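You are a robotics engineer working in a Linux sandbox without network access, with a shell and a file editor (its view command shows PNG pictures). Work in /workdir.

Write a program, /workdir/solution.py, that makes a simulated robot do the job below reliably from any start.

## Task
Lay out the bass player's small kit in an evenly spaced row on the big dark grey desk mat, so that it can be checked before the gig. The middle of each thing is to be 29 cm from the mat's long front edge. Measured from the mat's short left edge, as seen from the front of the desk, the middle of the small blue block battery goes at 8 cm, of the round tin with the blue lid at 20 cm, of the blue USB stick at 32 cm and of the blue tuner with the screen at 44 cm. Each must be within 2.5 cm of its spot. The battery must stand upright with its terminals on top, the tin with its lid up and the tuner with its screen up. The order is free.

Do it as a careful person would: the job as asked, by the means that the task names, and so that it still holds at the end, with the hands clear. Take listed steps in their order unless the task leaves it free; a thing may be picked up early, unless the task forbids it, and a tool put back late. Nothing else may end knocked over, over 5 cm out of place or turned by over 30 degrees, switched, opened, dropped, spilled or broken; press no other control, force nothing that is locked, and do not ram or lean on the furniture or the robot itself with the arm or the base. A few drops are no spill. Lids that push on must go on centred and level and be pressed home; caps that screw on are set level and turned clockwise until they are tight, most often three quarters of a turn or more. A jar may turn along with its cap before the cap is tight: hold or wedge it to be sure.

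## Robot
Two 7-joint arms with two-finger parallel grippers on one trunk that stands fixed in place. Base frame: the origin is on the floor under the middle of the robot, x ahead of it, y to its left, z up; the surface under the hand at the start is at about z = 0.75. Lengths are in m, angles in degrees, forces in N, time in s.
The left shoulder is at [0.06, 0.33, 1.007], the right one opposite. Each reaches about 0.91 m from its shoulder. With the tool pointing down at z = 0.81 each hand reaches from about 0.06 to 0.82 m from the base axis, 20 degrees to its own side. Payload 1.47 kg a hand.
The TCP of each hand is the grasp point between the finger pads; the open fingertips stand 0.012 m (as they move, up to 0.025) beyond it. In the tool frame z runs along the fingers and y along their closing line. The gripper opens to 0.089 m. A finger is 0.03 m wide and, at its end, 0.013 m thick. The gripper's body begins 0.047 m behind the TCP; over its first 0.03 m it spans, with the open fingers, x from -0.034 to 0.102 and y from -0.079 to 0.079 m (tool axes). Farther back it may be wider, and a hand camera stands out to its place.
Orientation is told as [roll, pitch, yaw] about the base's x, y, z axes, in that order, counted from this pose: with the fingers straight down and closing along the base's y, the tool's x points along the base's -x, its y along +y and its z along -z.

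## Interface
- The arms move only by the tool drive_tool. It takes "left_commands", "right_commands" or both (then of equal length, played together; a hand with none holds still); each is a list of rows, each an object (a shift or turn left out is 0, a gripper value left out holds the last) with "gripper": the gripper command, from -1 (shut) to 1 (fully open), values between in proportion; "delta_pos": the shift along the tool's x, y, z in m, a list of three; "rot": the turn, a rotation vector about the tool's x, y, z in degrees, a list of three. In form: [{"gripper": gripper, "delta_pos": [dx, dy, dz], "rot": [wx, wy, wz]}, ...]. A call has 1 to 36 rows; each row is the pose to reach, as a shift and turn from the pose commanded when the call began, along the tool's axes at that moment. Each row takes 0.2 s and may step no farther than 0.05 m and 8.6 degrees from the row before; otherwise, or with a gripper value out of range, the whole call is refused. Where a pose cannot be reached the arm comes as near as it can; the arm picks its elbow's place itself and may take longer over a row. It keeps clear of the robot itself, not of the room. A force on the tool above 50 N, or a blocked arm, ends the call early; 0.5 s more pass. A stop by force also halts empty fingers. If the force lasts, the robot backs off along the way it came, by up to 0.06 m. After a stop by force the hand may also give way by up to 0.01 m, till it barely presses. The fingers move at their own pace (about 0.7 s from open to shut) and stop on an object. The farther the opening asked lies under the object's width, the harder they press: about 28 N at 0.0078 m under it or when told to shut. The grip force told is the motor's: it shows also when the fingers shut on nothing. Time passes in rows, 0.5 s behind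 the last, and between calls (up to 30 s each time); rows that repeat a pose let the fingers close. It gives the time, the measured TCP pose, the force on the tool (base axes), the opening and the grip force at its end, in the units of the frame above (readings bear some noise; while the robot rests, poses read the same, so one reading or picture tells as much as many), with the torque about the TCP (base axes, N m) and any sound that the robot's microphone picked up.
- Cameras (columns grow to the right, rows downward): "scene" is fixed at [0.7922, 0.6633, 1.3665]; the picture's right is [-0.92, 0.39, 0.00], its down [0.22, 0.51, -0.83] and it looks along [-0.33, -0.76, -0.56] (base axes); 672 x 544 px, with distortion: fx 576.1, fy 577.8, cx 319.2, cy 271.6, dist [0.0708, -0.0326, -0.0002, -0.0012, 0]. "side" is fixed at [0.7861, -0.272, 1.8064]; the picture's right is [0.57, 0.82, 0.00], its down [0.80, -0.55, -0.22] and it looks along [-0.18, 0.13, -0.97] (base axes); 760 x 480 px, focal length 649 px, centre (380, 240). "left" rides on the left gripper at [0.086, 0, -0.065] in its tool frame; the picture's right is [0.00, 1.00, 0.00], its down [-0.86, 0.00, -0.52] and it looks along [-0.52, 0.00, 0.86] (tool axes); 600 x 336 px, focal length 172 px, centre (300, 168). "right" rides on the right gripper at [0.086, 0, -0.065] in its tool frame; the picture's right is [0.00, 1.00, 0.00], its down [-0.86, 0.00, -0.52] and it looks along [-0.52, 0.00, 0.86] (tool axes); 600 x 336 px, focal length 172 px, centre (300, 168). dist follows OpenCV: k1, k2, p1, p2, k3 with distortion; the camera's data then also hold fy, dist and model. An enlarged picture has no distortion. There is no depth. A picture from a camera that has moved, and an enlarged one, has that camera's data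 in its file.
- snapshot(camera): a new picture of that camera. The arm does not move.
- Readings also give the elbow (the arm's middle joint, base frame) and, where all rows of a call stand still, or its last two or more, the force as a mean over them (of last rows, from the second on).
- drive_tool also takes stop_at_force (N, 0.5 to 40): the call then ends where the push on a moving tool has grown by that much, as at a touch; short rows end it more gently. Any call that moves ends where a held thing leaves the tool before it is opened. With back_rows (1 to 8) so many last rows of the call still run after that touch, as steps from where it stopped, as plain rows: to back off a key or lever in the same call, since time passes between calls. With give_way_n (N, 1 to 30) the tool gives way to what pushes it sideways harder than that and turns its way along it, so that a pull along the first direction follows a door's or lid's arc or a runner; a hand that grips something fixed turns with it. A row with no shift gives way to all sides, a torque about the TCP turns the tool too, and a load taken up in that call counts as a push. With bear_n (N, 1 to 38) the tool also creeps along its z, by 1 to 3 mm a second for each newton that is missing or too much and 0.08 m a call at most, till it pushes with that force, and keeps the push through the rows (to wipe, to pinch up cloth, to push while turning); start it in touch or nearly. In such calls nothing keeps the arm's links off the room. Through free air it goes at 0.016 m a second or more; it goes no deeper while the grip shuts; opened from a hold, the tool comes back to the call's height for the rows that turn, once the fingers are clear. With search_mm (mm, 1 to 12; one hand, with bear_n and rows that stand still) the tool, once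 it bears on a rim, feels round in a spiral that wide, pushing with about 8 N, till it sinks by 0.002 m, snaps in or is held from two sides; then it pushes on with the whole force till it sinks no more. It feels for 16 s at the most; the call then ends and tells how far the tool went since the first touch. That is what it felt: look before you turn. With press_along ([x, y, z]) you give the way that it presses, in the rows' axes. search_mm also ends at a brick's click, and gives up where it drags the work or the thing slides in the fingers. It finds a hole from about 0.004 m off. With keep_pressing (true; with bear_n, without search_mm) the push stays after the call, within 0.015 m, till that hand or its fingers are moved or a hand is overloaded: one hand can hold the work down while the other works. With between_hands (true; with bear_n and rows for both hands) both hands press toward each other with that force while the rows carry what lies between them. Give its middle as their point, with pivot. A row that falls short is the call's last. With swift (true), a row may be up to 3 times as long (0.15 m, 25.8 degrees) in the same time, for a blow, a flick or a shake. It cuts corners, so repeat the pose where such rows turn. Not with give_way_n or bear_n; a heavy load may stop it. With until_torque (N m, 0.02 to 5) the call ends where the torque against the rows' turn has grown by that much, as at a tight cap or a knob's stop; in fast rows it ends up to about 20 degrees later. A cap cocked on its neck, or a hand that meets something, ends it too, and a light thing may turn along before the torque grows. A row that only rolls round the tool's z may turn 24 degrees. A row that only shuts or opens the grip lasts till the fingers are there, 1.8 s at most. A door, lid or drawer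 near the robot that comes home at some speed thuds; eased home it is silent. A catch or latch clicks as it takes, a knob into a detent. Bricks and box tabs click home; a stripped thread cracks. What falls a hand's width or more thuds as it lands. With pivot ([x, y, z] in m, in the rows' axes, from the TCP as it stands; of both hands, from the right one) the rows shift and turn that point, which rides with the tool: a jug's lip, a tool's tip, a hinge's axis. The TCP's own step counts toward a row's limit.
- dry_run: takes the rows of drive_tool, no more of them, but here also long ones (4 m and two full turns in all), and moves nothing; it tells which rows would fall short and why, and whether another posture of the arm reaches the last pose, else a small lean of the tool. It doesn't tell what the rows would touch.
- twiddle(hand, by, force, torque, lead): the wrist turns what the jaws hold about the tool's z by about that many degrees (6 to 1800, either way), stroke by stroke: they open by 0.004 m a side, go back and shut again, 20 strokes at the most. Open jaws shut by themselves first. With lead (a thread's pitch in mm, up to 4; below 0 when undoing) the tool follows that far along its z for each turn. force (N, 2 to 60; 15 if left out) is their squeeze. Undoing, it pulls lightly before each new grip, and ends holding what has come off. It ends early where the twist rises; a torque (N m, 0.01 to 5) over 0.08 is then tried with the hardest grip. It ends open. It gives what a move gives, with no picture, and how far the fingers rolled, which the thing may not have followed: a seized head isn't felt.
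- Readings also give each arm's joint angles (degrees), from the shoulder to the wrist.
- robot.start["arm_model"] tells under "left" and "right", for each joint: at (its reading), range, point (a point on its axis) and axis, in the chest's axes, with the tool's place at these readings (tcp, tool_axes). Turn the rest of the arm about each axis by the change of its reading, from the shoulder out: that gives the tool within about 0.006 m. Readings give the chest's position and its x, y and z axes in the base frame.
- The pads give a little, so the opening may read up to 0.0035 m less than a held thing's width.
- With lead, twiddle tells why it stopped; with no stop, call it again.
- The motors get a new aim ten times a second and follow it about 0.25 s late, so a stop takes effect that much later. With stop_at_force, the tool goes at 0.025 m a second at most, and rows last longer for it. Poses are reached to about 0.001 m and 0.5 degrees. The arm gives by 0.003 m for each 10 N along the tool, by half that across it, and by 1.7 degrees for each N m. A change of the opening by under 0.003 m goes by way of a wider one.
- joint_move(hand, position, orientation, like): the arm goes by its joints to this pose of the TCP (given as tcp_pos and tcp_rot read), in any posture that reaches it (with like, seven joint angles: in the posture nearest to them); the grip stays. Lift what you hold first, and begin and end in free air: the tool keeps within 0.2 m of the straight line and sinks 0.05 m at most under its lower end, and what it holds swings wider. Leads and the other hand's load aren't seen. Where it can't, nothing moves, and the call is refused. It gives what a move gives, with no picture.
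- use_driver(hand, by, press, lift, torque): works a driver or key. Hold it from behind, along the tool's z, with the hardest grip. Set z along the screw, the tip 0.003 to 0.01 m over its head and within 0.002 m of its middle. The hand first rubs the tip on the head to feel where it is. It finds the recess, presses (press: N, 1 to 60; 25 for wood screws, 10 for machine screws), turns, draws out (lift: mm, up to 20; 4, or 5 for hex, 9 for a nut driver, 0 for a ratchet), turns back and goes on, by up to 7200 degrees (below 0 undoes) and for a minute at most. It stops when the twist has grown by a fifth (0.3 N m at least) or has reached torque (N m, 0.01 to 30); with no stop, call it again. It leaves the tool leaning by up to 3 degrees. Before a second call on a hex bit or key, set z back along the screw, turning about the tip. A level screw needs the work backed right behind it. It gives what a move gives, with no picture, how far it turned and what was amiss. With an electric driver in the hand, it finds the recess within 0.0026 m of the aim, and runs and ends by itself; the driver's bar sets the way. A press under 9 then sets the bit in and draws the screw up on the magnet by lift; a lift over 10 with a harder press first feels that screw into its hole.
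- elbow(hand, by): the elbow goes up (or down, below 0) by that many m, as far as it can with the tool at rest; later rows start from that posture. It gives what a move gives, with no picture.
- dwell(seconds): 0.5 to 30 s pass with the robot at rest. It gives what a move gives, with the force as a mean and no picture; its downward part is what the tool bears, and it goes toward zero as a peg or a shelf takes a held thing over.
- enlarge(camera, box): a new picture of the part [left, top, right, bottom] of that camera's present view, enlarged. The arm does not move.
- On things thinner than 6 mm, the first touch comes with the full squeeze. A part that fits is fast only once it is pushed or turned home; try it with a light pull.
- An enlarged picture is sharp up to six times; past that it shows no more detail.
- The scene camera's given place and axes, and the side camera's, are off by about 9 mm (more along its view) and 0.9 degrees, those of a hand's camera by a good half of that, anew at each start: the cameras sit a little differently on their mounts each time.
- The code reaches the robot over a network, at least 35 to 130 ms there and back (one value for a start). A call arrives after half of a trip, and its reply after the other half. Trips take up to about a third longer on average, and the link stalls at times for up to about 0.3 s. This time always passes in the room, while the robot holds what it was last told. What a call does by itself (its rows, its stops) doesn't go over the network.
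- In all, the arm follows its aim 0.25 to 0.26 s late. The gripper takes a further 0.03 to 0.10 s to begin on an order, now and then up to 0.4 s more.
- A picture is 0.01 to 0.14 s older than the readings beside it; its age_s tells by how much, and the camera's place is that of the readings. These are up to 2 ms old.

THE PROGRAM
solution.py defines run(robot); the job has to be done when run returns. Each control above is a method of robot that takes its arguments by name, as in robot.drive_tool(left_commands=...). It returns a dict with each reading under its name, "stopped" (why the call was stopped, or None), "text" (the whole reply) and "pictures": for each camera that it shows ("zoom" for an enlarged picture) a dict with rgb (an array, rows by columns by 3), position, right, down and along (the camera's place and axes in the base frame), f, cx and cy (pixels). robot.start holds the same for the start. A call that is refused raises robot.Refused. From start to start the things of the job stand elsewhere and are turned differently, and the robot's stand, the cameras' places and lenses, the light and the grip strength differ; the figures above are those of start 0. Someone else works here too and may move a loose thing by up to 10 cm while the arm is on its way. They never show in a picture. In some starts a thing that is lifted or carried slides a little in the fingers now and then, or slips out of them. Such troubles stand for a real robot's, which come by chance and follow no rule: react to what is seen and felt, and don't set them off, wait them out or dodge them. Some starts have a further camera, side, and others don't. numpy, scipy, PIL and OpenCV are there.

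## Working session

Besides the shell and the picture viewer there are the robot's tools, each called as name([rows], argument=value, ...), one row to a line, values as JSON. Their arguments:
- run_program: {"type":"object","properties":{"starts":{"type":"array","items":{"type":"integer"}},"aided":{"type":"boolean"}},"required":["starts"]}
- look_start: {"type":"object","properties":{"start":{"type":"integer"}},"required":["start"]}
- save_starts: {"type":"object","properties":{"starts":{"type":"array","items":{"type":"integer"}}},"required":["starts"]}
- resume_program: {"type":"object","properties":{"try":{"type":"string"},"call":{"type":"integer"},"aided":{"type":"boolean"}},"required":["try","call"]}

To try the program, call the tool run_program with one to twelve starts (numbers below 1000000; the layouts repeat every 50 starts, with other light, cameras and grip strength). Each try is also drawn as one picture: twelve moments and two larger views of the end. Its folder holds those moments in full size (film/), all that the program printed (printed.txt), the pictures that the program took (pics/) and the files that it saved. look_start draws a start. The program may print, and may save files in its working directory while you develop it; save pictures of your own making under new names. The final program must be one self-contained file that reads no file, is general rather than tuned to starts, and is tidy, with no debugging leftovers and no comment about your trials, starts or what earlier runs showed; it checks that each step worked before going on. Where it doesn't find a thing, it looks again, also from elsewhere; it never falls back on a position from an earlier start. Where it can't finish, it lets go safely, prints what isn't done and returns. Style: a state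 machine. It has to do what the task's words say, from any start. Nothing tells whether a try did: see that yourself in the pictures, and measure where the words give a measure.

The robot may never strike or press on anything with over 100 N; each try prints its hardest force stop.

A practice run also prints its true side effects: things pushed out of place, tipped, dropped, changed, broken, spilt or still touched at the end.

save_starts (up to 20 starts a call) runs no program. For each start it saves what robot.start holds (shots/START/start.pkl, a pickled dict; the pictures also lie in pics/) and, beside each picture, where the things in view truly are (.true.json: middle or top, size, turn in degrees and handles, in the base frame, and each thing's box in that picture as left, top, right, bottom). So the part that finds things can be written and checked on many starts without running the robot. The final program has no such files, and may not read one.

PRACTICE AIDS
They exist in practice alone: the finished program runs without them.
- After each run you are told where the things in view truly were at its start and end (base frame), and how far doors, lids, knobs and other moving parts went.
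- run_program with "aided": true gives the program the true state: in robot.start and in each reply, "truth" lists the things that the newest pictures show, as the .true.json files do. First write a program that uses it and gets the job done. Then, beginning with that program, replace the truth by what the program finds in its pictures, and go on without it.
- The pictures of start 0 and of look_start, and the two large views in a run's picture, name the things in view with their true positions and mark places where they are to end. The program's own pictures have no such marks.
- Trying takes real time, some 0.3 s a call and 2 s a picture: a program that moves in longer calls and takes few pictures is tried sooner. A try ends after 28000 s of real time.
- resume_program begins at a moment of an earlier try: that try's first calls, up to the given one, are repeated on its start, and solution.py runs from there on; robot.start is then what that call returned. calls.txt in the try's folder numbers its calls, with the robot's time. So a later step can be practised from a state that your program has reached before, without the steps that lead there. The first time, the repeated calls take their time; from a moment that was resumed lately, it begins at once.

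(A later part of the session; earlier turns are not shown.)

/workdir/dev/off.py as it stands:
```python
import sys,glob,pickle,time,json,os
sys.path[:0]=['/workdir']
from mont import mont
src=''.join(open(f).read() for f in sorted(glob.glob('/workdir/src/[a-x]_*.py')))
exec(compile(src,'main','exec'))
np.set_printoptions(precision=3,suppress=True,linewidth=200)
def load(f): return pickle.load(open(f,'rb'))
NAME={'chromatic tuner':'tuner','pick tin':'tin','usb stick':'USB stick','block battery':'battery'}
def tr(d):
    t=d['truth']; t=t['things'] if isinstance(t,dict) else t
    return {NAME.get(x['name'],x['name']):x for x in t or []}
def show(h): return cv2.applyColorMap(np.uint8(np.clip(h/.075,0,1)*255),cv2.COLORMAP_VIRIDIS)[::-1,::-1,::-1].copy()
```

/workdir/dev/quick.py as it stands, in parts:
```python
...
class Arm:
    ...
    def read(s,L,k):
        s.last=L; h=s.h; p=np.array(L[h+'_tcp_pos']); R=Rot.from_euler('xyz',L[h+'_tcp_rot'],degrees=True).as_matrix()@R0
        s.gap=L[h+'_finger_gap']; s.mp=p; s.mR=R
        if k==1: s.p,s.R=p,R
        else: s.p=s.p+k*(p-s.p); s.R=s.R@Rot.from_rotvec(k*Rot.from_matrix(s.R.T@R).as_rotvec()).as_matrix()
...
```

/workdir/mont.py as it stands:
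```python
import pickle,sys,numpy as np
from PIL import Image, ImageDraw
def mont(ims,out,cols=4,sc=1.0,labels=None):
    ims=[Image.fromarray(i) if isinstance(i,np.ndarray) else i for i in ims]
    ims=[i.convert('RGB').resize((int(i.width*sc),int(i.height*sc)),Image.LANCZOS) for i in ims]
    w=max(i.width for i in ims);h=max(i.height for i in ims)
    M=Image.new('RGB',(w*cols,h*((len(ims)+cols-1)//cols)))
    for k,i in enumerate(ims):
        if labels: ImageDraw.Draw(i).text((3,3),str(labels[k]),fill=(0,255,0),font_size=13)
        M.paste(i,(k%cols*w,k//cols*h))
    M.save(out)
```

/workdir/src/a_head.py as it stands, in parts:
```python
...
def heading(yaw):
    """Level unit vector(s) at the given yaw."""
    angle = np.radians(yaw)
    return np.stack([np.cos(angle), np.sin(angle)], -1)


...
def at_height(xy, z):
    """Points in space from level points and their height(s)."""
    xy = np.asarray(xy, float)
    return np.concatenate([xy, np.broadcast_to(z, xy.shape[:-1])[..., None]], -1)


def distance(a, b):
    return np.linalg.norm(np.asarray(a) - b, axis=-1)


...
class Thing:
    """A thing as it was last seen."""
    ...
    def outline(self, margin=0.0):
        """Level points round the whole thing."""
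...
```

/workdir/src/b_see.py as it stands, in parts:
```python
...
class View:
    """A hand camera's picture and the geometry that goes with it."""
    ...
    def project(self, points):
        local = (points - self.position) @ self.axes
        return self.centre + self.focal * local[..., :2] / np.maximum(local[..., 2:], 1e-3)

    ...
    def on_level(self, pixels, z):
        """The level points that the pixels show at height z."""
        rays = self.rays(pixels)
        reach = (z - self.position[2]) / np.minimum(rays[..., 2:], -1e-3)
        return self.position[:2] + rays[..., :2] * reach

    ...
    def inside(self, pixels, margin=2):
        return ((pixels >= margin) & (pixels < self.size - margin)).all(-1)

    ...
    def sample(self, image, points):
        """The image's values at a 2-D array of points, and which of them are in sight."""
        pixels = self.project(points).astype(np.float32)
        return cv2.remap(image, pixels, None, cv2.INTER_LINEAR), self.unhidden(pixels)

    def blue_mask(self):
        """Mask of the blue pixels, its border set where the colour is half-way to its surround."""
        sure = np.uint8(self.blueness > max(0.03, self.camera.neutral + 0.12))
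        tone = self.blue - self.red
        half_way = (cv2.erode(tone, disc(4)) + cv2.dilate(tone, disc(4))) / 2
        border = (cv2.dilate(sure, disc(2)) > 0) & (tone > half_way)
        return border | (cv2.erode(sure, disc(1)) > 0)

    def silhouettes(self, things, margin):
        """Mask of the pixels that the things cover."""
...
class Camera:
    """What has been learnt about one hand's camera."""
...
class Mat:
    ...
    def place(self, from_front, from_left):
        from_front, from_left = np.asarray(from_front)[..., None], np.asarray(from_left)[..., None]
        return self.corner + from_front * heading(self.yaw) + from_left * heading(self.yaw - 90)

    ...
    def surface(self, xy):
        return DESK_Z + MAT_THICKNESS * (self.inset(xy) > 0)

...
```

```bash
    clearance = min(0.008, shape.height / 6)
    clearances = {clearance: 0, clearance + MAT_THICKNESS: 0.02 / shape.height}
    if shape == STANDING_BATTERY:
        turns, clearances = {0: 0, 90: 0.4}, {clearance: 0, 0.028: 0.8}
    else:
        turns = {0: 0}
    for turn, lean, clearance in itertools.product(turns, LEANS, clearances):
        stance = stance_on(shape, turn, lean, clearance)
        yield Grip(stance, stance, turns[turn] + clearances[clearance] + (lean / 32) ** 2)


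def righting_grips(shape):
    """Grips that come at a toppled battery from its terminals and stand it up by a quarter turn."""
    for turn, lean in ((0, 50), (0, 44), (180, -38)):
        pick = stance_on(shape, turn, lean, 0.002)
        side = np.sign(lean)
        pick = replace(pick, ahead=pick.ahead + side * 0.006)
        put = Stance(STANDING_BATTERY, pick.width, 0 if pick.width == STANDING_BATTERY.width else 90,
                     lean - side * 90, ahead=-side * (pick.above - shape.height / 2),
                     above=side * pick.ahead + (shape.length + shape.stub) / 2)
        yield Grip(pick, put, 0 if side > 0 else 1)


def grips_for(shape):
    return [*plain_grips(shape), *(righting_grips(shape) if shape.toppled else [])]


@dataclass
class Move:
    """One trip of a thing in one hand; without a grip, the thing is slid along the desk."""
    arm: Arm
    grip: Grip
    start: np.ndarray
    end: np.ndarray
    result: Thing       # how the thing is expected to rest afterwards
    strain: float       # cost of getting hold of it
    gaps: tuple = (0.0, 0.0)    # to come down with, and to let go with


class Planner:
    """Chooses how to move one thing, among the clutter and the other things."""
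    LAYER = 0.005

    def __init__(self, arms, mat, heights, mishaps):
        self.arms, self.mat, self.heights, self.mishaps = arms, mat, heights, mishaps
        self.layers = []
        for level in np.arange(0, CLUTTER_HEIGHT + 2 * self.LAYER, self.LAYER):
            free = np.uint8(heights < level + 1e-4)
            outside, inside = (cv2.distanceTransform(m, cv2.DIST_L2, 5) for m in (free, 1 - free))
            self.layers.append(CELL * (outside - inside))
        self.layers = np.array(self.layers)

    def room(self, points):
        """How far a set of points (the last but one axis) is from anything as high as they are."""
        layer = np.floor((points[..., 2] - DESK_Z - 0.001) / self.LAYER).astype(int)
        room = self.layers[(np.clip(layer, 0, len(self.layers) - 1), *cell_of(points[..., :2]))]
        return np.where(layer < 0, -1, room).min(-1)

    def crowding(self, poses, gap):
        """Cost of the room that the hand has at the poses."""
        room = self.room(carried(poses, hand_outline(gap)))
        cost = np.maximum(0.012 / np.maximum(room, 0.002) - 0.4, 0) + 1000 * np.maximum(0.002 - room, 0)
        return np.where(room > -0.004, cost, np.inf)

    def effort(self, arm, poses):
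        """Cost for an arm of coming down to the poses."""
        slack = np.minimum(arm.slack(poses), arm.slack(raised(poses, 0.09)))
        twist = abs(arm.twist(poses)) / MAX_TWIST
        cost = 0.3 * twist ** 2 + 10 * np.maximum(0.04 - slack, 0)
        for culprit, pose in self.mishaps:
            cost = cost + 2.0 * ((culprit is arm) & (distance(poses[..., :2], pose[:2]) < 0.02)
                                 & (abs(wrapped(poses[..., 3] - pose[3])) < 20) & (poses[..., 4] == pose[4]))
        return np.where((slack > MIN_SLACK) & (twist < 1), cost, np.inf)

    def rate(self, stance, middles, yaws):
        """The hand's poses for a thing at these places and yaws, and their costs for each arm."""
        poses = stance.poses(middles, yaws, self.mat.surface(middles))
        crowding = self.crowding(poses, stance.width)
        return poses, np.array([crowding + self.effort(arm, poses) for arm in self.arms])

    def gap_at(self, stance, pose):
        spare = self.room(carried(pose, hand_outline(stance.width)))
        return min(FULL_GAP, stance.width + 2 * np.clip(0.55 * spare, 0.003, 0.011))

    def stopovers(self, shape):
        """Free, level places where the thing could wait."""
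        places = GRID[::12, ::12].reshape(-1, 2)
        margin = shape.radius + 0.01
        room = self.room(at_height(places, self.mat.surface(places) + 0.002)[:, None])
        return places[(room > margin) & (abs(self.mat.inset(places)) > margin)
                      & (self.mat.from_front(places) > margin)]

    def carry(self, thing, spot):
        """The first trip of the cheapest way to bring a thing to its spot, or None."""
        places = np.r_[[spot], self.stopovers(thing.shape)][:, None]
        yaws = self.mat.yaw + np.arange(0, 360, 15)
        shapes = {thing.shape} | {grip.put.shape for grip in grips_for(thing.shape)}
        grips = {shape: grips_for(shape) for shape in shapes}
        stances = {stance for grip in itertools.chain(*grips.values()) for stance in (grip.pick, grip.put)}
        rated = {stance: self.rate(stance, places, yaws) for stance in stances}
        askew = 0.4 * abs(heading(yaws - self.mat.yaw)[:, 1])

        # The cost of finishing from each place and yaw, with up to two more trips.
        onward = {shape: np.full((len(places), len(yaws)), np.inf) for shape in shapes}
        for shape in shapes:
            footprint = np.array([Thing(shape, spot, yaw, 0).outline() for yaw in yaws])
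            fits = self.room(at_height(footprint, self.mat.surface(spot) + 0.002)) > 0.003
            onward[shape][0] = np.where(fits & (not shape.toppled), askew, np.inf)
        for shape, grip in [(shape, grip) for shape in shapes for grip in grips[shape]] * 2:
            rest = (rated[grip.put][1] + onward[grip.put.shape]).min((1, 2))
            costs = (rated[grip.pick][1] + rest[:, None, None]).min(0) + grip.cost + STOPOVER
            for turn in self.symmetries(grip):
                onward[shape][1:] = np.minimum(onward[shape], np.roll(costs, -turn // 15, 1))[1:]

        detour = 2 * (distance(places, thing.middle) + distance(places, spot))
        best, move = np.inf, None
        for grip in grips[thing.shape]:
            starts, strains = self.rate(grip.pick, thing.middle, thing.yaw + self.symmetries(grip))
            ends, end_costs = rated[grip.put]
            for (a, s), strain in np.ndenumerate(strains):
                arm = self.arms[a]
                costs = (strain + grip.cost + end_costs[a] + onward[grip.put.shape] + detour
                         + 0.002 * abs(arm.twist(ends) - arm.twist(starts[s])))
                p, y = np.unravel_index(costs.argmin(), costs.shape)
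                if costs[p, y] < best:
                    best, shape = costs[p, y], grip.put.shape
                    yaw = yaws[y] - self.symmetries(grip)[s]
                    result = Thing(shape, places[p, 0] - heading(yaw) * shape.stub / 2, yaw,
                                   self.mat.surface(places[p, 0]))
                    move = Move(arm, grip, starts[s], ends[p, y], result, strain,
                                (self.gap_at(grip.pick, starts[s]), self.gap_at(grip.put, ends[p, y])))
        return move

    @staticmethod
    def symmetries(grip):
        """The turns of the thing that make no difference to the grip."""
        period = 360 if grip.pick != grip.put else 15 if grip.pick.shape.round else 180
        return np.arange(0, 360, period)

    def slide(self, thing):
        """A short slide under the shut fingertips that makes room to grip a flat thing, or None."""
        if thing.shape.height > 1.5 * thing.shape.width:
            return None
        shifts = np.concatenate([length * heading(np.arange(0, 360, 15)) for length in (0.02, 0.035, 0.05)])
        course = thing.outline() + np.linspace(0, 1, 6)[:, None, None, None] * shifts[:, None]
        room = self.room(at_height(course, thing.base + 0.002))
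        free = (room.min(0) >= np.minimum(room[0], 0.004)) & (self.mat.from_front(course[-1]).min(-1) > 0)
        gripping = np.min([self.rate(grip.pick, (thing.middle + shifts)[:, None],
                                     thing.yaw + self.symmetries(grip))[1].min((0, 2)) + grip.cost
                           for grip in plain_grips(thing.shape)], 0)
        best, move = np.inf, None
        for arm, yaw, lean in itertools.product(self.arms, range(0, 360, 15), LEANS):
            stance = stance_on(replace(thing.shape, width=0.0, height=0.002), 0, lean, 0)
            start = stance.poses(thing.body, yaw, thing.top)
            ends = start + np.pad(shifts, ((0, 0), (0, 3)))
            strain = self.crowding(start, 0) + self.effort(arm, start) + (lean / 20) ** 2
            costs = (strain + self.crowding(ends, 0) + self.effort(arm, ends) + gripping
                     + np.where(free, 15 * distance(shifts, 0), np.inf))
            i = costs.argmin()
            if costs[i] < best:
                best = costs[i]
                move = Move(arm, None, start, ends[i], replace(thing, body=thing.body + shifts[i]), 2.5 + best)
        return move

    def route(self, move, start, end):
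        """Poses that carry the thing from start to end, round what is in the way or else over it."""
        start, end = move.arm.unwound(start), move.arm.unwound(end)
        points = np.r_[hand_outline(move.grip.pick.width), move.grip.pick.load()]
        heights = DESK_Z + cv2.dilate(self.heights, disc(0.008 / CELL))
        count = 2 + int(max(distance(start[:2], end[:2]) / 0.02, np.hypot(*(end - start)[3:]) / 7))
        share = np.linspace(0, 1, count)
        sideways = heading(np.degrees(np.arctan2(*(end - start)[1::-1])) + 90)
        best, route = np.inf, None
        for peak, swerve in itertools.product((0.2, 0.35, 0.5, 0.65, 0.8), np.arange(-0.12, 0.13, 0.015)):
            poses = np.linspace(start, end, count)
            poses[:, :2] += np.outer(np.interp(share, [0, peak, 1], [0, swerve, 0]), sideways)
            swept = carried(poses, points)
            overlap = heights[cell_of(swept[..., :2])] - swept[..., 2]
            needed = np.maximum(overlap.max(1) + 0.015, 0.03)
            apart = distance(poses[:, None, :2], poses[:, :2])
            poses = raised(poses, (needed - 0.8 * np.maximum(apart - 0.025, 0)).max(1))
            cost = (distance(poses[1:, :2], poses[:-1, :2]).sum() + 200 * np.maximum(overlap - 0.005, 0).mean()
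                    + 5 * needed.mean() + 100 * max(0, MIN_SLACK - move.arm.slack(poses).min()))
            if cost < best:
                best, route = cost, poses
        return route


E
cat > f_job.py <<'E'
# --------------------------------------------------------- the state machine

# Survey viewpoints: the camera's place and height over the desk, the wrist's twist, the lean.
SURVEY = {"left": [(0.46, 0.42, 0.33, -100, 10), (0.66, 0.34, 0.33, -50, 20), (0.55, 0.20, 0.36, -10, 30),
                   (0.72, 0.14, 0.28, 30, 20), (0.58, 0.04, 0.24, 85, 0), (0.42, 0.06, 0.31, 135, 10)],
          "right": [(0.56, -0.48, 0.32, 80, 15), (0.70, -0.32, 0.30, 20, 20), (0.46, -0.22, 0.30, 110, 5),
                    (0.70, -0.10, 0.28, -10, 25), (0.57, 0.02, 0.26, -70, 5), (0.44, -0.02, 0.33, -130, 10)]}
LOOK_HEIGHT = 0.235
EASY = 2.5              # a thing that is harder than this to get hold of waits for the others
MAX_LOOKS = 16          # per thing
MAX_TROUBLES = 20


class State(Enum):
    SURVEY = auto()
    CHOOSE = auto()
    LOOK = auto()
    SEARCH = auto()
    REACH = auto()
    GRASP = auto()
    CARRY = auto()
    SET_DOWN = auto()
    SLIDE = auto()
    RECOVER = auto()
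    REVIEW = auto()
    FINISH = auto()
    END = auto()


class Job:
    """Each state is the method of that name; it returns the state that follows."""

    def __init__(self, robot):
        self.robot = robot
        self.arms = [Arm(robot, "left"), Arm(robot, "right")]
        self.arm = self.arms[0]     # the one at work
        self.mat = self.clutter = None
        self.things = {}            # by kind
        self.kind = None            # the thing being worked on
        self.fresh = False          # whether the arm at work has just seen it from above
        self.move = None
        self.holding = False
        self.mishaps = []           # (arm, pose) at which a step has failed
        self.looks = Counter()
        self.searches = Counter()
        self.reviews = 0
        self.troubles = 0

    def run(self):
        state = State.SURVEY
        while state is not State.END:
            try:
                state = getattr(self, state.name.lower())()
            except (Trouble, self.robot.Refused) as trouble:
                print(f"{state.name}: {trouble}")
                self.troubles += 1
                if state is State.FINISH or self.troubles > MAX_TROUBLES + 2:
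                    break
                state = State.RECOVER
        self.report()

    # ---- states

    def survey(self):
        """Calibrate the cameras, measure the mat, find the things and map the clutter."""
        for arm in self.arms:
            arm.park()
        views, mat, things = [], None, {}
        for shift in ([0, 0], [-0.04, 0.07], [-0.02, -0.07]):
            for arm in self.arms:
                self.use(arm)
                for x, y, height, twist, lean in SURVEY[arm.side]:
                    place = np.add([x, y], shift)
                    arm.view_from(place, height, arm.bearing(place) + 180 + twist, lean)
                    views.append(arm.snapshot())
            mat = find_mat(views) if calibrate(views) else None
            if mat:
                learn_neutral(views, mat)
                things = find_in_survey(views, mat)
                if len(things) == len(SHAPES):
                    break
        if not mat:
            return State.FINISH
        self.mat, self.things, self.clutter = mat, things, Clutter(mat)
        for view in views:
            self.clutter.add(view, things.values())
        return State.CHOOSE

    def choose(self):
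        """Take the thing with the farthest spot next, unless it is hemmed in by the others."""
        waiting = [kind for kind in FROM_LEFT
                   if kind in self.things and not self.placed(kind, CLOSE_ENOUGH) and self.looks[kind] < MAX_LOOKS]
        if not waiting:
            return State.REVIEW
        options = []
        for kind in sorted(waiting, key=lambda kind: not (kind == self.kind and self.fresh)):
            planner = self.planner(kind)
            move = planner.carry(self.things[kind], self.mat.spot(kind))
            if move and move.strain < EASY:
                options = [(kind, move)]
                break
            options += [(kind, option) for option in (move, planner.slide(self.things[kind])) if option]
        if not options:
            # A fresh look, from another side each time, may show room where the map has none.
            kind = min(waiting, key=self.looks.get)
            self.take_up(kind, self.nearest_arm(self.things[kind].middle), None)
            return State.LOOK
        kind, move = min(options, key=lambda option: option[1].strain)
        ready = self.fresh and kind == self.kind and move.arm is self.arm
        self.take_up(kind, move.arm, move)
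        return State.REACH if ready else State.LOOK

    def look(self):
        """Measure the thing from straight above."""
        thing = self.things[self.kind]
        self.looks[self.kind] += 1
        yaw = self.move.start[3] if self.move else self.arm.pose[3] if self.fresh else None
        self.move, self.fresh = None, False
        self.arm.view_from(thing.middle, LOOK_HEIGHT, yaw)
        view = self.arm.close_up(at_height(thing.middle, thing.top), 2)
        if not self.observe(view, 0.13):
            return State.SEARCH
        self.clutter.add(view, self.things.values())
        self.fresh = distance(self.things[self.kind].middle, thing.middle) < 0.035
        return State.CHOOSE if self.fresh or self.looks[self.kind] >= MAX_LOOKS else State.LOOK

    def search(self):
        """The thing is not where it was: look round that place from higher up, ever farther out."""
        last = self.things[self.kind].middle
        for shift in [np.zeros(2), *(0.1 * heading([180, 90, 0, 270])), *(0.22 * heading([90, 180, 270]))]:
            place = np.clip(last + shift, [0.38, -0.55], [0.72, 0.55])
            self.use(self.nearest_arm(place) if distance(shift, 0) > 0.15 else self.arm)
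            self.arm.view_from(place, 0.33, lean=20)
            if self.observe(self.arm.snapshot(), 0.2 + distance(shift, 0)):
                self.use(self.nearest_arm(self.things[self.kind].middle))
                return State.LOOK if self.looks[self.kind] < MAX_LOOKS else State.CHOOSE
        del self.things[self.kind]
        return State.CHOOSE

    def reach(self):
        """Come down to just above the thing, and make sure that it is still there."""
        arm, move, thing = self.arm, self.move, self.things[self.kind]
        if not arm.can_follow([clear_of_desk(move.start), move.start, clear_of_desk(move.end), move.end]):
            self.mishaps += [(arm, move.start), (arm, move.end)]
            raise Trouble(f"the {arm.side} arm cannot make the move planned for the {self.kind}")
        arm.follow([clear_of_desk(move.start)], gap=move.gaps[0])
        if arm.feel_down(raised(move.start, 0.015 + (thing.shape.height if move.grip else 0))):
            self.mishaps.append((arm, move.start))
            raise Trouble(f"the hand met something above the {self.kind}")
        if not move.grip:
            return State.SLIDE
        if not in_place(arm.close_up(at_height(thing.middle, thing.top), 1.5), thing, self.others(), self.mat):
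            print(f"The {self.kind} has moved.")
            return State.LOOK
        return State.GRASP

    def grasp(self):
        arm, move = self.arm, self.move
        if arm.feel_down(move.start):
            if arm.position[2] > move.start[2] + 0.003:
                self.mishaps.append((arm, move.start))
                raise Trouble(f"a finger met something at the {self.kind}")
            arm.follow([raised(arm.pose, 0.0015)])
        arm.set_gap(max(0.0, move.grip.pick.width - SQUEEZE))
        if not self.well_held():
            self.mishaps.append((arm, move.start))
            raise Trouble(f"the fingers did not close on the {self.kind} as they should")
        self.holding = True
        return State.CARRY

    def carry(self):
        route = self.planner(self.kind).route(self.move, self.arm.pose, self.move.end)
        for poses, step in ((route[:1], 0.015), (route[1:], 0.03)):
            self.arm.follow(poses, step)
            if not self.well_held():
                raise Trouble(f"the {self.kind} has slipped")
        return State.SET_DOWN

    def set_down(self):
        """Lower the thing until it bears, let go and go on to check how it stands."""
        arm, move = self.arm, self.move
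        if not arm.feel_down(raised(move.end, 0.012)):
            arm.feel_down(raised(move.end, -0.008), step=0.003)
        arm.set_gap(move.gaps[1])
        self.holding = False
        self.things[self.kind] = move.result
        self.move, self.fresh, self.mishaps = None, True, []
        return State.LOOK

    def slide(self):
        """Press the shut fingertips lightly on the thing and draw it into the open."""
        arm, move = self.arm, self.move
        if not arm.feel_down(raised(move.start, -0.005), step=0.003) or arm.position[2] > move.start[2] + 0.006:
            raise Trouble(f"the fingertips did not come to rest on the {self.kind}")
        down = -arm.axes[2]
        arm.follow([arm.pose + move.end - move.start], 0.004, bear_n=5, press_along=down.tolist())
        self.things[self.kind] = move.result
        self.move, self.fresh = None, True
        return State.LOOK

    def recover(self):
        """Get the hand free and empty, then look afresh."""
        arm, move = self.arm, self.move
        if self.holding and self.well_held() and move.end is not move.start:
            self.move = replace(move, end=move.start, result=self.things[self.kind], gaps=move.gaps[:1] * 2)
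            return State.CARRY
        if self.holding:
            self.holding = False
            self.things[self.kind] = replace(self.things[self.kind], body=arm.position[:2].copy())
            if arm.gap > move.grip.pick.width - SQUEEZE + 0.003:
                arm.feel_down(raised(arm.pose, min(move.start[2], move.end[2]) - arm.position[2]), step=0.004)
        if move and move.grip:
            arm.set_gap(min(move.gaps))
        self.move, self.fresh = None, False
        if self.troubles > MAX_TROUBLES:
            return State.FINISH
        arm.park()
        if not self.mat:
            return State.SURVEY
        if self.kind not in self.things or self.looks[self.kind] >= MAX_LOOKS:
            return State.CHOOSE
        return State.LOOK

    def review(self):
        """Go over the whole row once more; whatever has changed gets a closer look."""
        self.reviews += 1
        if self.reviews > 4:
            return State.FINISH
        middle = np.mean([self.mat.spot(kind) for kind in FROM_LEFT], 0)
        self.use(self.nearest_arm(middle))
        self.arm.view_from(middle, 0.33, self.mat.yaw + 180, lean=20)
        for self.kind, thing in self.things.items():
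            view = self.arm.close_up(at_height(thing.middle, thing.top), 3)
            if self.looks[self.kind] < MAX_LOOKS and not in_place(view, thing, self.others(), self.mat, 0.008):
                self.take_up(self.kind, self.arm, None)
                return State.LOOK
        return State.FINISH

    def finish(self):
        for arm in self.arms:
            arm.park()
        return State.END

    # ---- helpers

    def use(self, arm):
        """Make an arm the one at work, with the other one out of its way."""
        if arm is not self.arm:
            self.arm.park()
            self.arm = arm

    def take_up(self, kind, arm, move):
        self.move, self.fresh = None, False
        self.use(arm)
        self.kind, self.move = kind, move

    def nearest_arm(self, xy):
        return min(self.arms, key=lambda arm: distance(arm.shoulder[:2], xy) - 0.1 * (arm is self.arm))

    def others(self, kind=None):
        return [thing for other, thing in self.things.items() if other != (kind or self.kind)]

    def planner(self, kind):
        return Planner(self.arms, self.mat, self.clutter.heights(self.others(kind)), self.mishaps)

    def well_held(self):
        return abs(self.arm.gap - self.move.grip.pick.width) < 0.0035 and self.arm.squeeze > 5

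    def placed(self, kind, tolerance):
        thing = self.things[kind]
        return not thing.shape.toppled and distance(thing.middle, self.mat.spot(kind)) < tolerance

    def observe(self, view, within):
        """Find the thing at work in a view, and any other that has left its place there."""
        seen = False
        for kind in SHAPES:
            before = self.things.get(kind)
            if not before or (kind != self.kind and blue_share(view, before) > 0.5):
                continue
            found = candidates(view, kind, self.others(kind), self.mat, before.middle, within)
            if found:
                best = min(found, key=lambda fit: fit.misfit + 2 * distance(fit.middle, before.middle))
                self.things[kind] = with_details(view, best, before)
                seen |= kind == self.kind
        return seen

    def report(self):
        if not self.mat:
            print("Not done: the mat could not be measured.")
            return
        for kind in FROM_LEFT:
            thing = self.things.get(kind)
            if not thing:
                print(f"Not done: the {kind} was not found.")
            elif not self.placed(kind, 0.6 * TOLERANCE):
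                print(f"Not done: the {kind} is not standing on its spot.")
            elif not thing.face_up:
                print(f"Not done: the {kind} is on its spot, but seems to be upside down.")
            else:
                print(f"The {kind} is {100 * self.mat.from_left(thing.middle):.1f} cm from the mat's left edge"
                      f" and {100 * self.mat.from_front(thing.middle):.1f} cm from its front edge.")


def run(robot):
    Job(robot).run()
E
cat > c_detail.py <<'E'
def blue_share(view, thing):
    """How much of the rim of a thing's top face is blue in a view; what is hidden counts as blue."""
    rim = thing.body + (replace(thing, shape=replace(thing.shape, stub=0)).outline(-0.003) - thing.body)
    rim = np.r_[rim, (rim + np.roll(rim, 1, 0)) / 2]
    blue, in_sight = view.sample(np.float32(view.blue_mask()), at_height(rim, thing.top)[None])
    return np.where(in_sight, blue, 1).mean()


def in_place(view, thing, others, mat, tolerance=0.004):
    """Whether a view shows the thing where it was last seen."""
    found = [fit for fit in candidates(view, thing.shape.kind, others, mat, thing.middle, 0.05)
             if fit.shape == thing.shape]
    if not found:
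        return blue_share(view, thing) > 0.8
    swing = 0 if thing.shape.round else np.radians(thing.shape.length / 4)
    return any(distance(fit.body, thing.body) + swing * abs(wrapped(fit.yaw - thing.yaw, 180)) < tolerance
               for fit in found)


def with_details(view, thing, before):
    return thing


E
cat > /tmp/t3.py <<'E'
exec(open('/workdir/dev/off.py').read())
S=load('dev/surv.pkl'); E={}; crops=[]; lab=[]
for d in S:
    C={'left':Camera(),'right':Camera()}
    for k in C: C[k].mount,C[k].neutral=S[d][0][k]
    mat=Mat(*S[d][1:])
    for f in sorted(glob.glob(d+'/*.pkl')):
        tag=f.split('_')[-2]
        if tag not in('look','after','hover'): continue
        x=load(f); v=View(x['pic'],C[x['hand']]); T=tr(x)
        th={k:Thing(SHAPES[k][0],np.array(t['centre'][:2])-heading(t['yaw'])*SHAPES[k][0].stub/2,t['yaw'],float(mat.surface(np.array(t['centre'][:2])))) for k,t in T.items() if k in SHAPES}
        if not th: continue
        k=min(th,key=lambda k:distance(th[k].middle,(x['p']+x['R'][:,0]*(0 if tag=='hover' else .05))[:2])); t=th[k]
        if distance(t.middle,x['p'][:2])>(.03 if tag=='hover' else .13) or T[k]['tilt']>2: continue
        fits=candidates(v,k,[o for n,o in th.items() if n!=k],mat,t.middle,.13)
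        good=[q for q in fits if q.shape==t.shape and distance(q.body,t.body)<.01]
        bad=[(q.shape.height,round(q.misfit,2),round(distance(q.body,t.body),3)) for q in fits if not any(q is g for g in good)]
        if not good: print('MISS',f,k,bad,blue_share(v,t)); crops.append(v.rgb); lab.append(f[5:]+k); continue
        q=good[0]; e=(q.body-t.body)*1e3
        if bad: print('also',f,k,round(q.misfit,2),bad)
        E.setdefault((k,tag=='hover',t.base>.752),[]).append([e@heading(t.yaw),e@heading(t.yaw+90),0 if t.shape.round else wrapped(q.yaw-t.yaw,180),q.misfit,blue_share(v,t)])
for k in sorted(E):
    e=np.array(E[k]); print(k,len(e),'mean',e.mean(0).round(2),'max',abs(e).max(0).round(2),'minshare',e[:,4].min().round(2))
if crops: mont(crops[:12],'v/a.png',3,1,lab)
E
cd /workdir; python /tmp/t3.py
```

```text
also runs/004_start0/11_hover_left.pkl USB stick 0.2 [(0.018, np.float64(0.76), np.float64(0.008))]
also runs/004_start0/15_hover_left.pkl USB stick 0.21 [(0.018, np.float64(0.78), np.float64(0.007))]
also runs/004_start0/20_hover_right.pkl USB stick 0.16 [(0.018, np.float64(0.93), np.float64(0.008))]
also runs/004_start0/47_hover_left.pkl battery 0.22 [(0.018, np.float64(0.78), np.float64(0.012)), (0.026, np.float64(0.37), np.float64(0.006))]
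MISS runs/004_start4/10_look_right.pkl tuner [] 1.0
also runs/009_start1/11_hover_left.pkl USB stick 0.21 [(0.018, np.float64(0.8), np.float64(0.009))]
also runs/009_start1/14_after_left.pkl USB stick 0.12 [(0.018, np.float64(0.95), np.float64(0.004))]
also runs/009_start1/16_hover_right.pkl USB stick 0.18 [(0.018, np.float64(0.83), np.float64(0.008))]
also runs/009_start10/13_hover_left.pkl USB stick 0.22 [(0.018, np.float64(0.9), np.float64(0.006))]
also runs/009_start10/18_hover_right.pkl USB stick 0.27 [(0.018, np.float64(0.95), np.float64(0.007))]
MISS runs/009_start10/46_after_left.pkl battery [] 0.9791667
also runs/009_start13/13_hover_left.pkl USB stick 0.23 [(0.018, np.float64(0.8), np.float64(0.009))]
also runs/009_start13/18_hover_right.pkl USB stick 0.27 [(0.018, np.float64(0.92), np.float64(0.008))]
also runs/009_start13/54_hover_left.pkl battery 0.43 [(0.026, np.float64(0.74), np.float64(0.006))]
also runs/009_start22/13_hover_left.pkl USB stick 0.24 [(0.018, np.float64(0.98), np.float64(0.006))]
also runs/009_start22/18_hover_right.pkl USB stick 0.64 [(0.018, np.float64(0.69), np.float64(0.009))]
MISS runs/009_start22/26_after_left.pkl tuner [] 1.0
MISS runs/009_start22/36_after_left.pkl tin [] 1.0
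MISS runs/009_start22/43_hover_left.pkl battery [] 0.5
MISS runs/009_start22/49_after_left.pkl battery [] 1.0
also runs/009_start6/11_hover_left.pkl USB stick 0.22 [(0.018, np.float64(0.9), np.float64(0.007))]
also runs/009_start6/18_hover_right.pkl USB stick 0.33 [(0.018, np.float64(0.85), np.float64(0.008))]
MISS runs/009_start6/46_after_left.pkl battery [] 1.0
also runs/009_start7/11_hover_left.pkl USB stick 0.21 [(0.018, np.float64(0.76), np.float64(0.008))]
also runs/009_start7/16_hover_right.pkl USB stick 0.2 [(0.018, np.float64(0.85), np.float64(0.009))]
also runs/009_start7/43_hover_left.pkl battery 0.39 [(0.026, np.float64(0.77), np.float64(0.007))]
('USB stick', False, False) 11 mean [ 0.88 -0.03 -0.04  0.25  1.  ] max [1.32 1.14 0.5  0.29 1.  ] minshare 1.0
('USB stick', False, True) 22 mean [-0.04  0.06 -0.17  0.2   1.  ] max [1.78 1.04 0.95 0.27 1.  ] minshare 1.0
('USB stick', True, False) 8 mean [ 1.42 -0.01  0.21  0.22  0.98] max [2.56 0.82 0.68 0.24 1.  ] minshare 0.87
('USB stick', True, True) 7 mean [ 0.43 -0.05 -0.25  0.29  1.  ] max [1.91 1.04 1.96 0.64 1.  ] minshare 0.99
('battery', False, False) 10 mean [ 0.17 -0.07  0.11  0.3   0.98] max [0.7  0.6  0.79 0.35 0.99] minshare 0.98
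('battery', False, True) 5 mean [-0.28 -0.    0.26  0.16  0.98] max [0.88 0.69 1.04 0.21 1.  ] minshare 0.98
('battery', True, False) 9 mean [ 0.11 -0.1   0.19  0.43  0.98] max [1.1  0.72 2.13 0.52 1.  ] minshare 0.97
('tin', False, False) 7 mean [0.06 0.25 0.   0.1  1.  ] max [0.62 0.87 0.   0.15 1.  ] minshare 1.0
('tin', False, True) 20 mean [-0.18 -0.06  0.    0.21  1.  ] max [1.36 1.12 0.   0.47 1.  ] minshare 0.96
('tin', True, False) 7 mean [-0.09  0.14  0.    0.2   1.  ] max [0.97 0.65 0.   0.27 1.  ] minshare 1.0
('tin', True, True) 7 mean [-0.39 -0.14  0.    0.21  1.  ] max [1.06 0.95 0.   0.36 1.  ] minshare 1.0
('tuner', False, False) 8 mean [ 0.66  0.12 -0.01  0.48  0.98] max [1.36 0.74 0.36 0.57 1.  ] minshare 0.87
('tuner', False, True) 23 mean [-0.11  0.01  0.04  0.5   0.93] max [1.63 1.51 0.53 0.69 1.  ] minshare 0.72
('tuner', True, False) 8 mean [1.54 0.09 0.06 0.46 0.81] max [3.04 0.88 0.2  0.59 1.  ] minshare 0.52
('tuner', True, True) 8 mean [ 0.37 -0.1   0.    0.44  0.72] max [2.87 0.98 0.53 0.5  0.98] minshare 0.56
```

View /workdir/v/a.png

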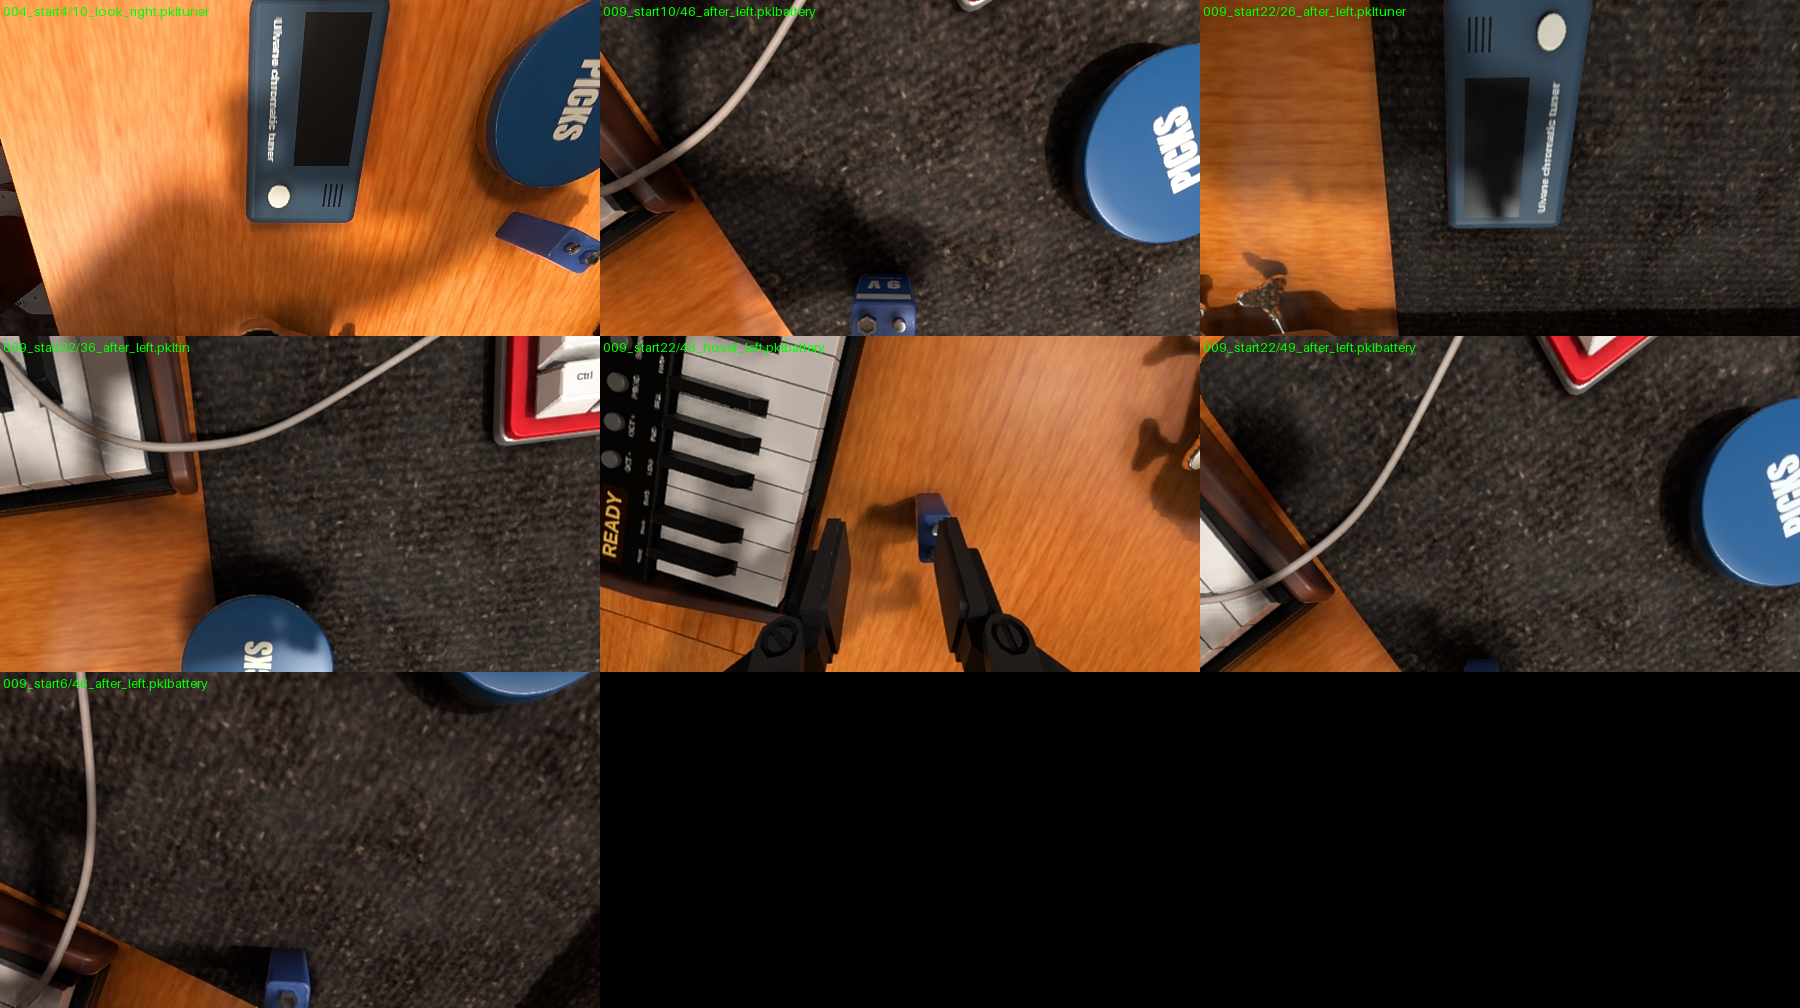

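```bash
cat > /tmp/t4.py <<'E'
exec(open('/workdir/dev/off.py').read())
S=load('dev/surv.pkl'); D={k:[] for k in SHAPES}; crops=[]; lab=[]; bc=[]
for d in S:
    C={'left':Camera(),'right':Camera()}
    for k in C: C[k].mount,C[k].neutral=S[d][0][k]
    mat=Mat(*S[d][1:])
    for f in sorted(glob.glob(d+'/*.pkl')):
        tag=f.split('_')[-2]
        if tag not in('look','after','hover'): continue
        x=load(f); v=View(x['pic'],C[x['hand']]); T=tr(x)
        for k,t in T.items():
            if k not in SHAPES or t['tilt']>2: continue
            t=Thing(SHAPES[k][0],np.array(t['centre'][:2])-heading(t['yaw'])*SHAPES[k][0].stub/2,t['yaw'],float(mat.surface(np.array(t['centre'][:2]))))
            if distance(t.middle,x['p'][:2])>.09 or not v.inside(v.project(at_height(t.outline(.004),t.top))).all(): continue
            m=v.blue_mask()&v.silhouettes([t],.004); D[k].append((v,cv2.convexHull(cv2.findNonZero(np.uint8(m)))[:,0],t))
            if tag!='hover' and k in('USB stick','battery'):
                g=np.mgrid[-.04:.04:.0004,-.022:.022:.0004]; im,_=v.sample(v.rgb,at_height(t.place(*g),t.top)); (crops if k!='battery' else bc).append(im)
def res(v,hull,t,s):
    L,W,r,bev=s; top=t.top; reach=(v.on_level(hull,top)@DIRECTIONS.T).max(0); nad=DIRECTIONS@v.position[:2]
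    face=DIRECTIONS@t.body+r+abs(DIRECTIONS@heading(t.yaw))*(L/2-r)+abs(DIRECTIONS@heading(t.yaw+90))*(W/2-r)
    sh=lambda z:(v.position[2]-top)/(v.position[2]-z)
    f=np.maximum(face-bev,nad+sh(top-bev)*(face-nad)); whole=np.maximum(f,nad+sh(t.base)*(face-nad))
    o=.85*(reach-np.clip(reach,f,whole))+.15*(reach-whole)
    return (o-DIRECTIONS@(2*o@DIRECTIONS/len(o)))*1e3
for k in D:
    s=SHAPES[k][0]; s0=[s.length,s.width,s.corner,.0005]
    o=least_squares(lambda s:np.concatenate([res(*d,s) for d in D[k]]),s0,loss='soft_l1',f_scale=.5,x_scale=.001)
    o2=least_squares(lambda s:np.concatenate([res(*d,[*s,0]) for d in D[k]]),s0[:3],loss='soft_l1',f_scale=.5,x_scale=.001)
    print(k,len(D[k]),o.x*1e3,o.fun.std(),'nobevel',o2.x*1e3,o2.fun.std(),'was',np.concatenate([res(*d,[*s0[:3],0]) for d in D[k]]).std())
mont(crops+bc,'v/a.png',16,1)
E
cd /workdir; python /tmp/t4.py
```

```text
tuner 49 [98.623 62.383  4.695  2.517] 0.37969947390329106 nobevel [97.098 61.405  4.575] 0.5166838317590446 was 0.4377484928534727
tin 46 [77.64  77.26  38.316  1.1  ] 0.5520614863079315 nobevel [77.065 76.727 38.086] 0.5833888731218988 was 0.5894609580509627
USB stick 50 [45.419 17.924  4.106  2.404] 1.6133401609386695 nobevel [44.351 17.743  4.16 ] 1.7082249178332949 was 1.6656835882317051
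battery 26 [26.262 17.359  3.305  3.029] 0.5732311456215858 nobevel [25.101 17.101  3.588] 0.6790087484543372 was 0.6634745169569741
```

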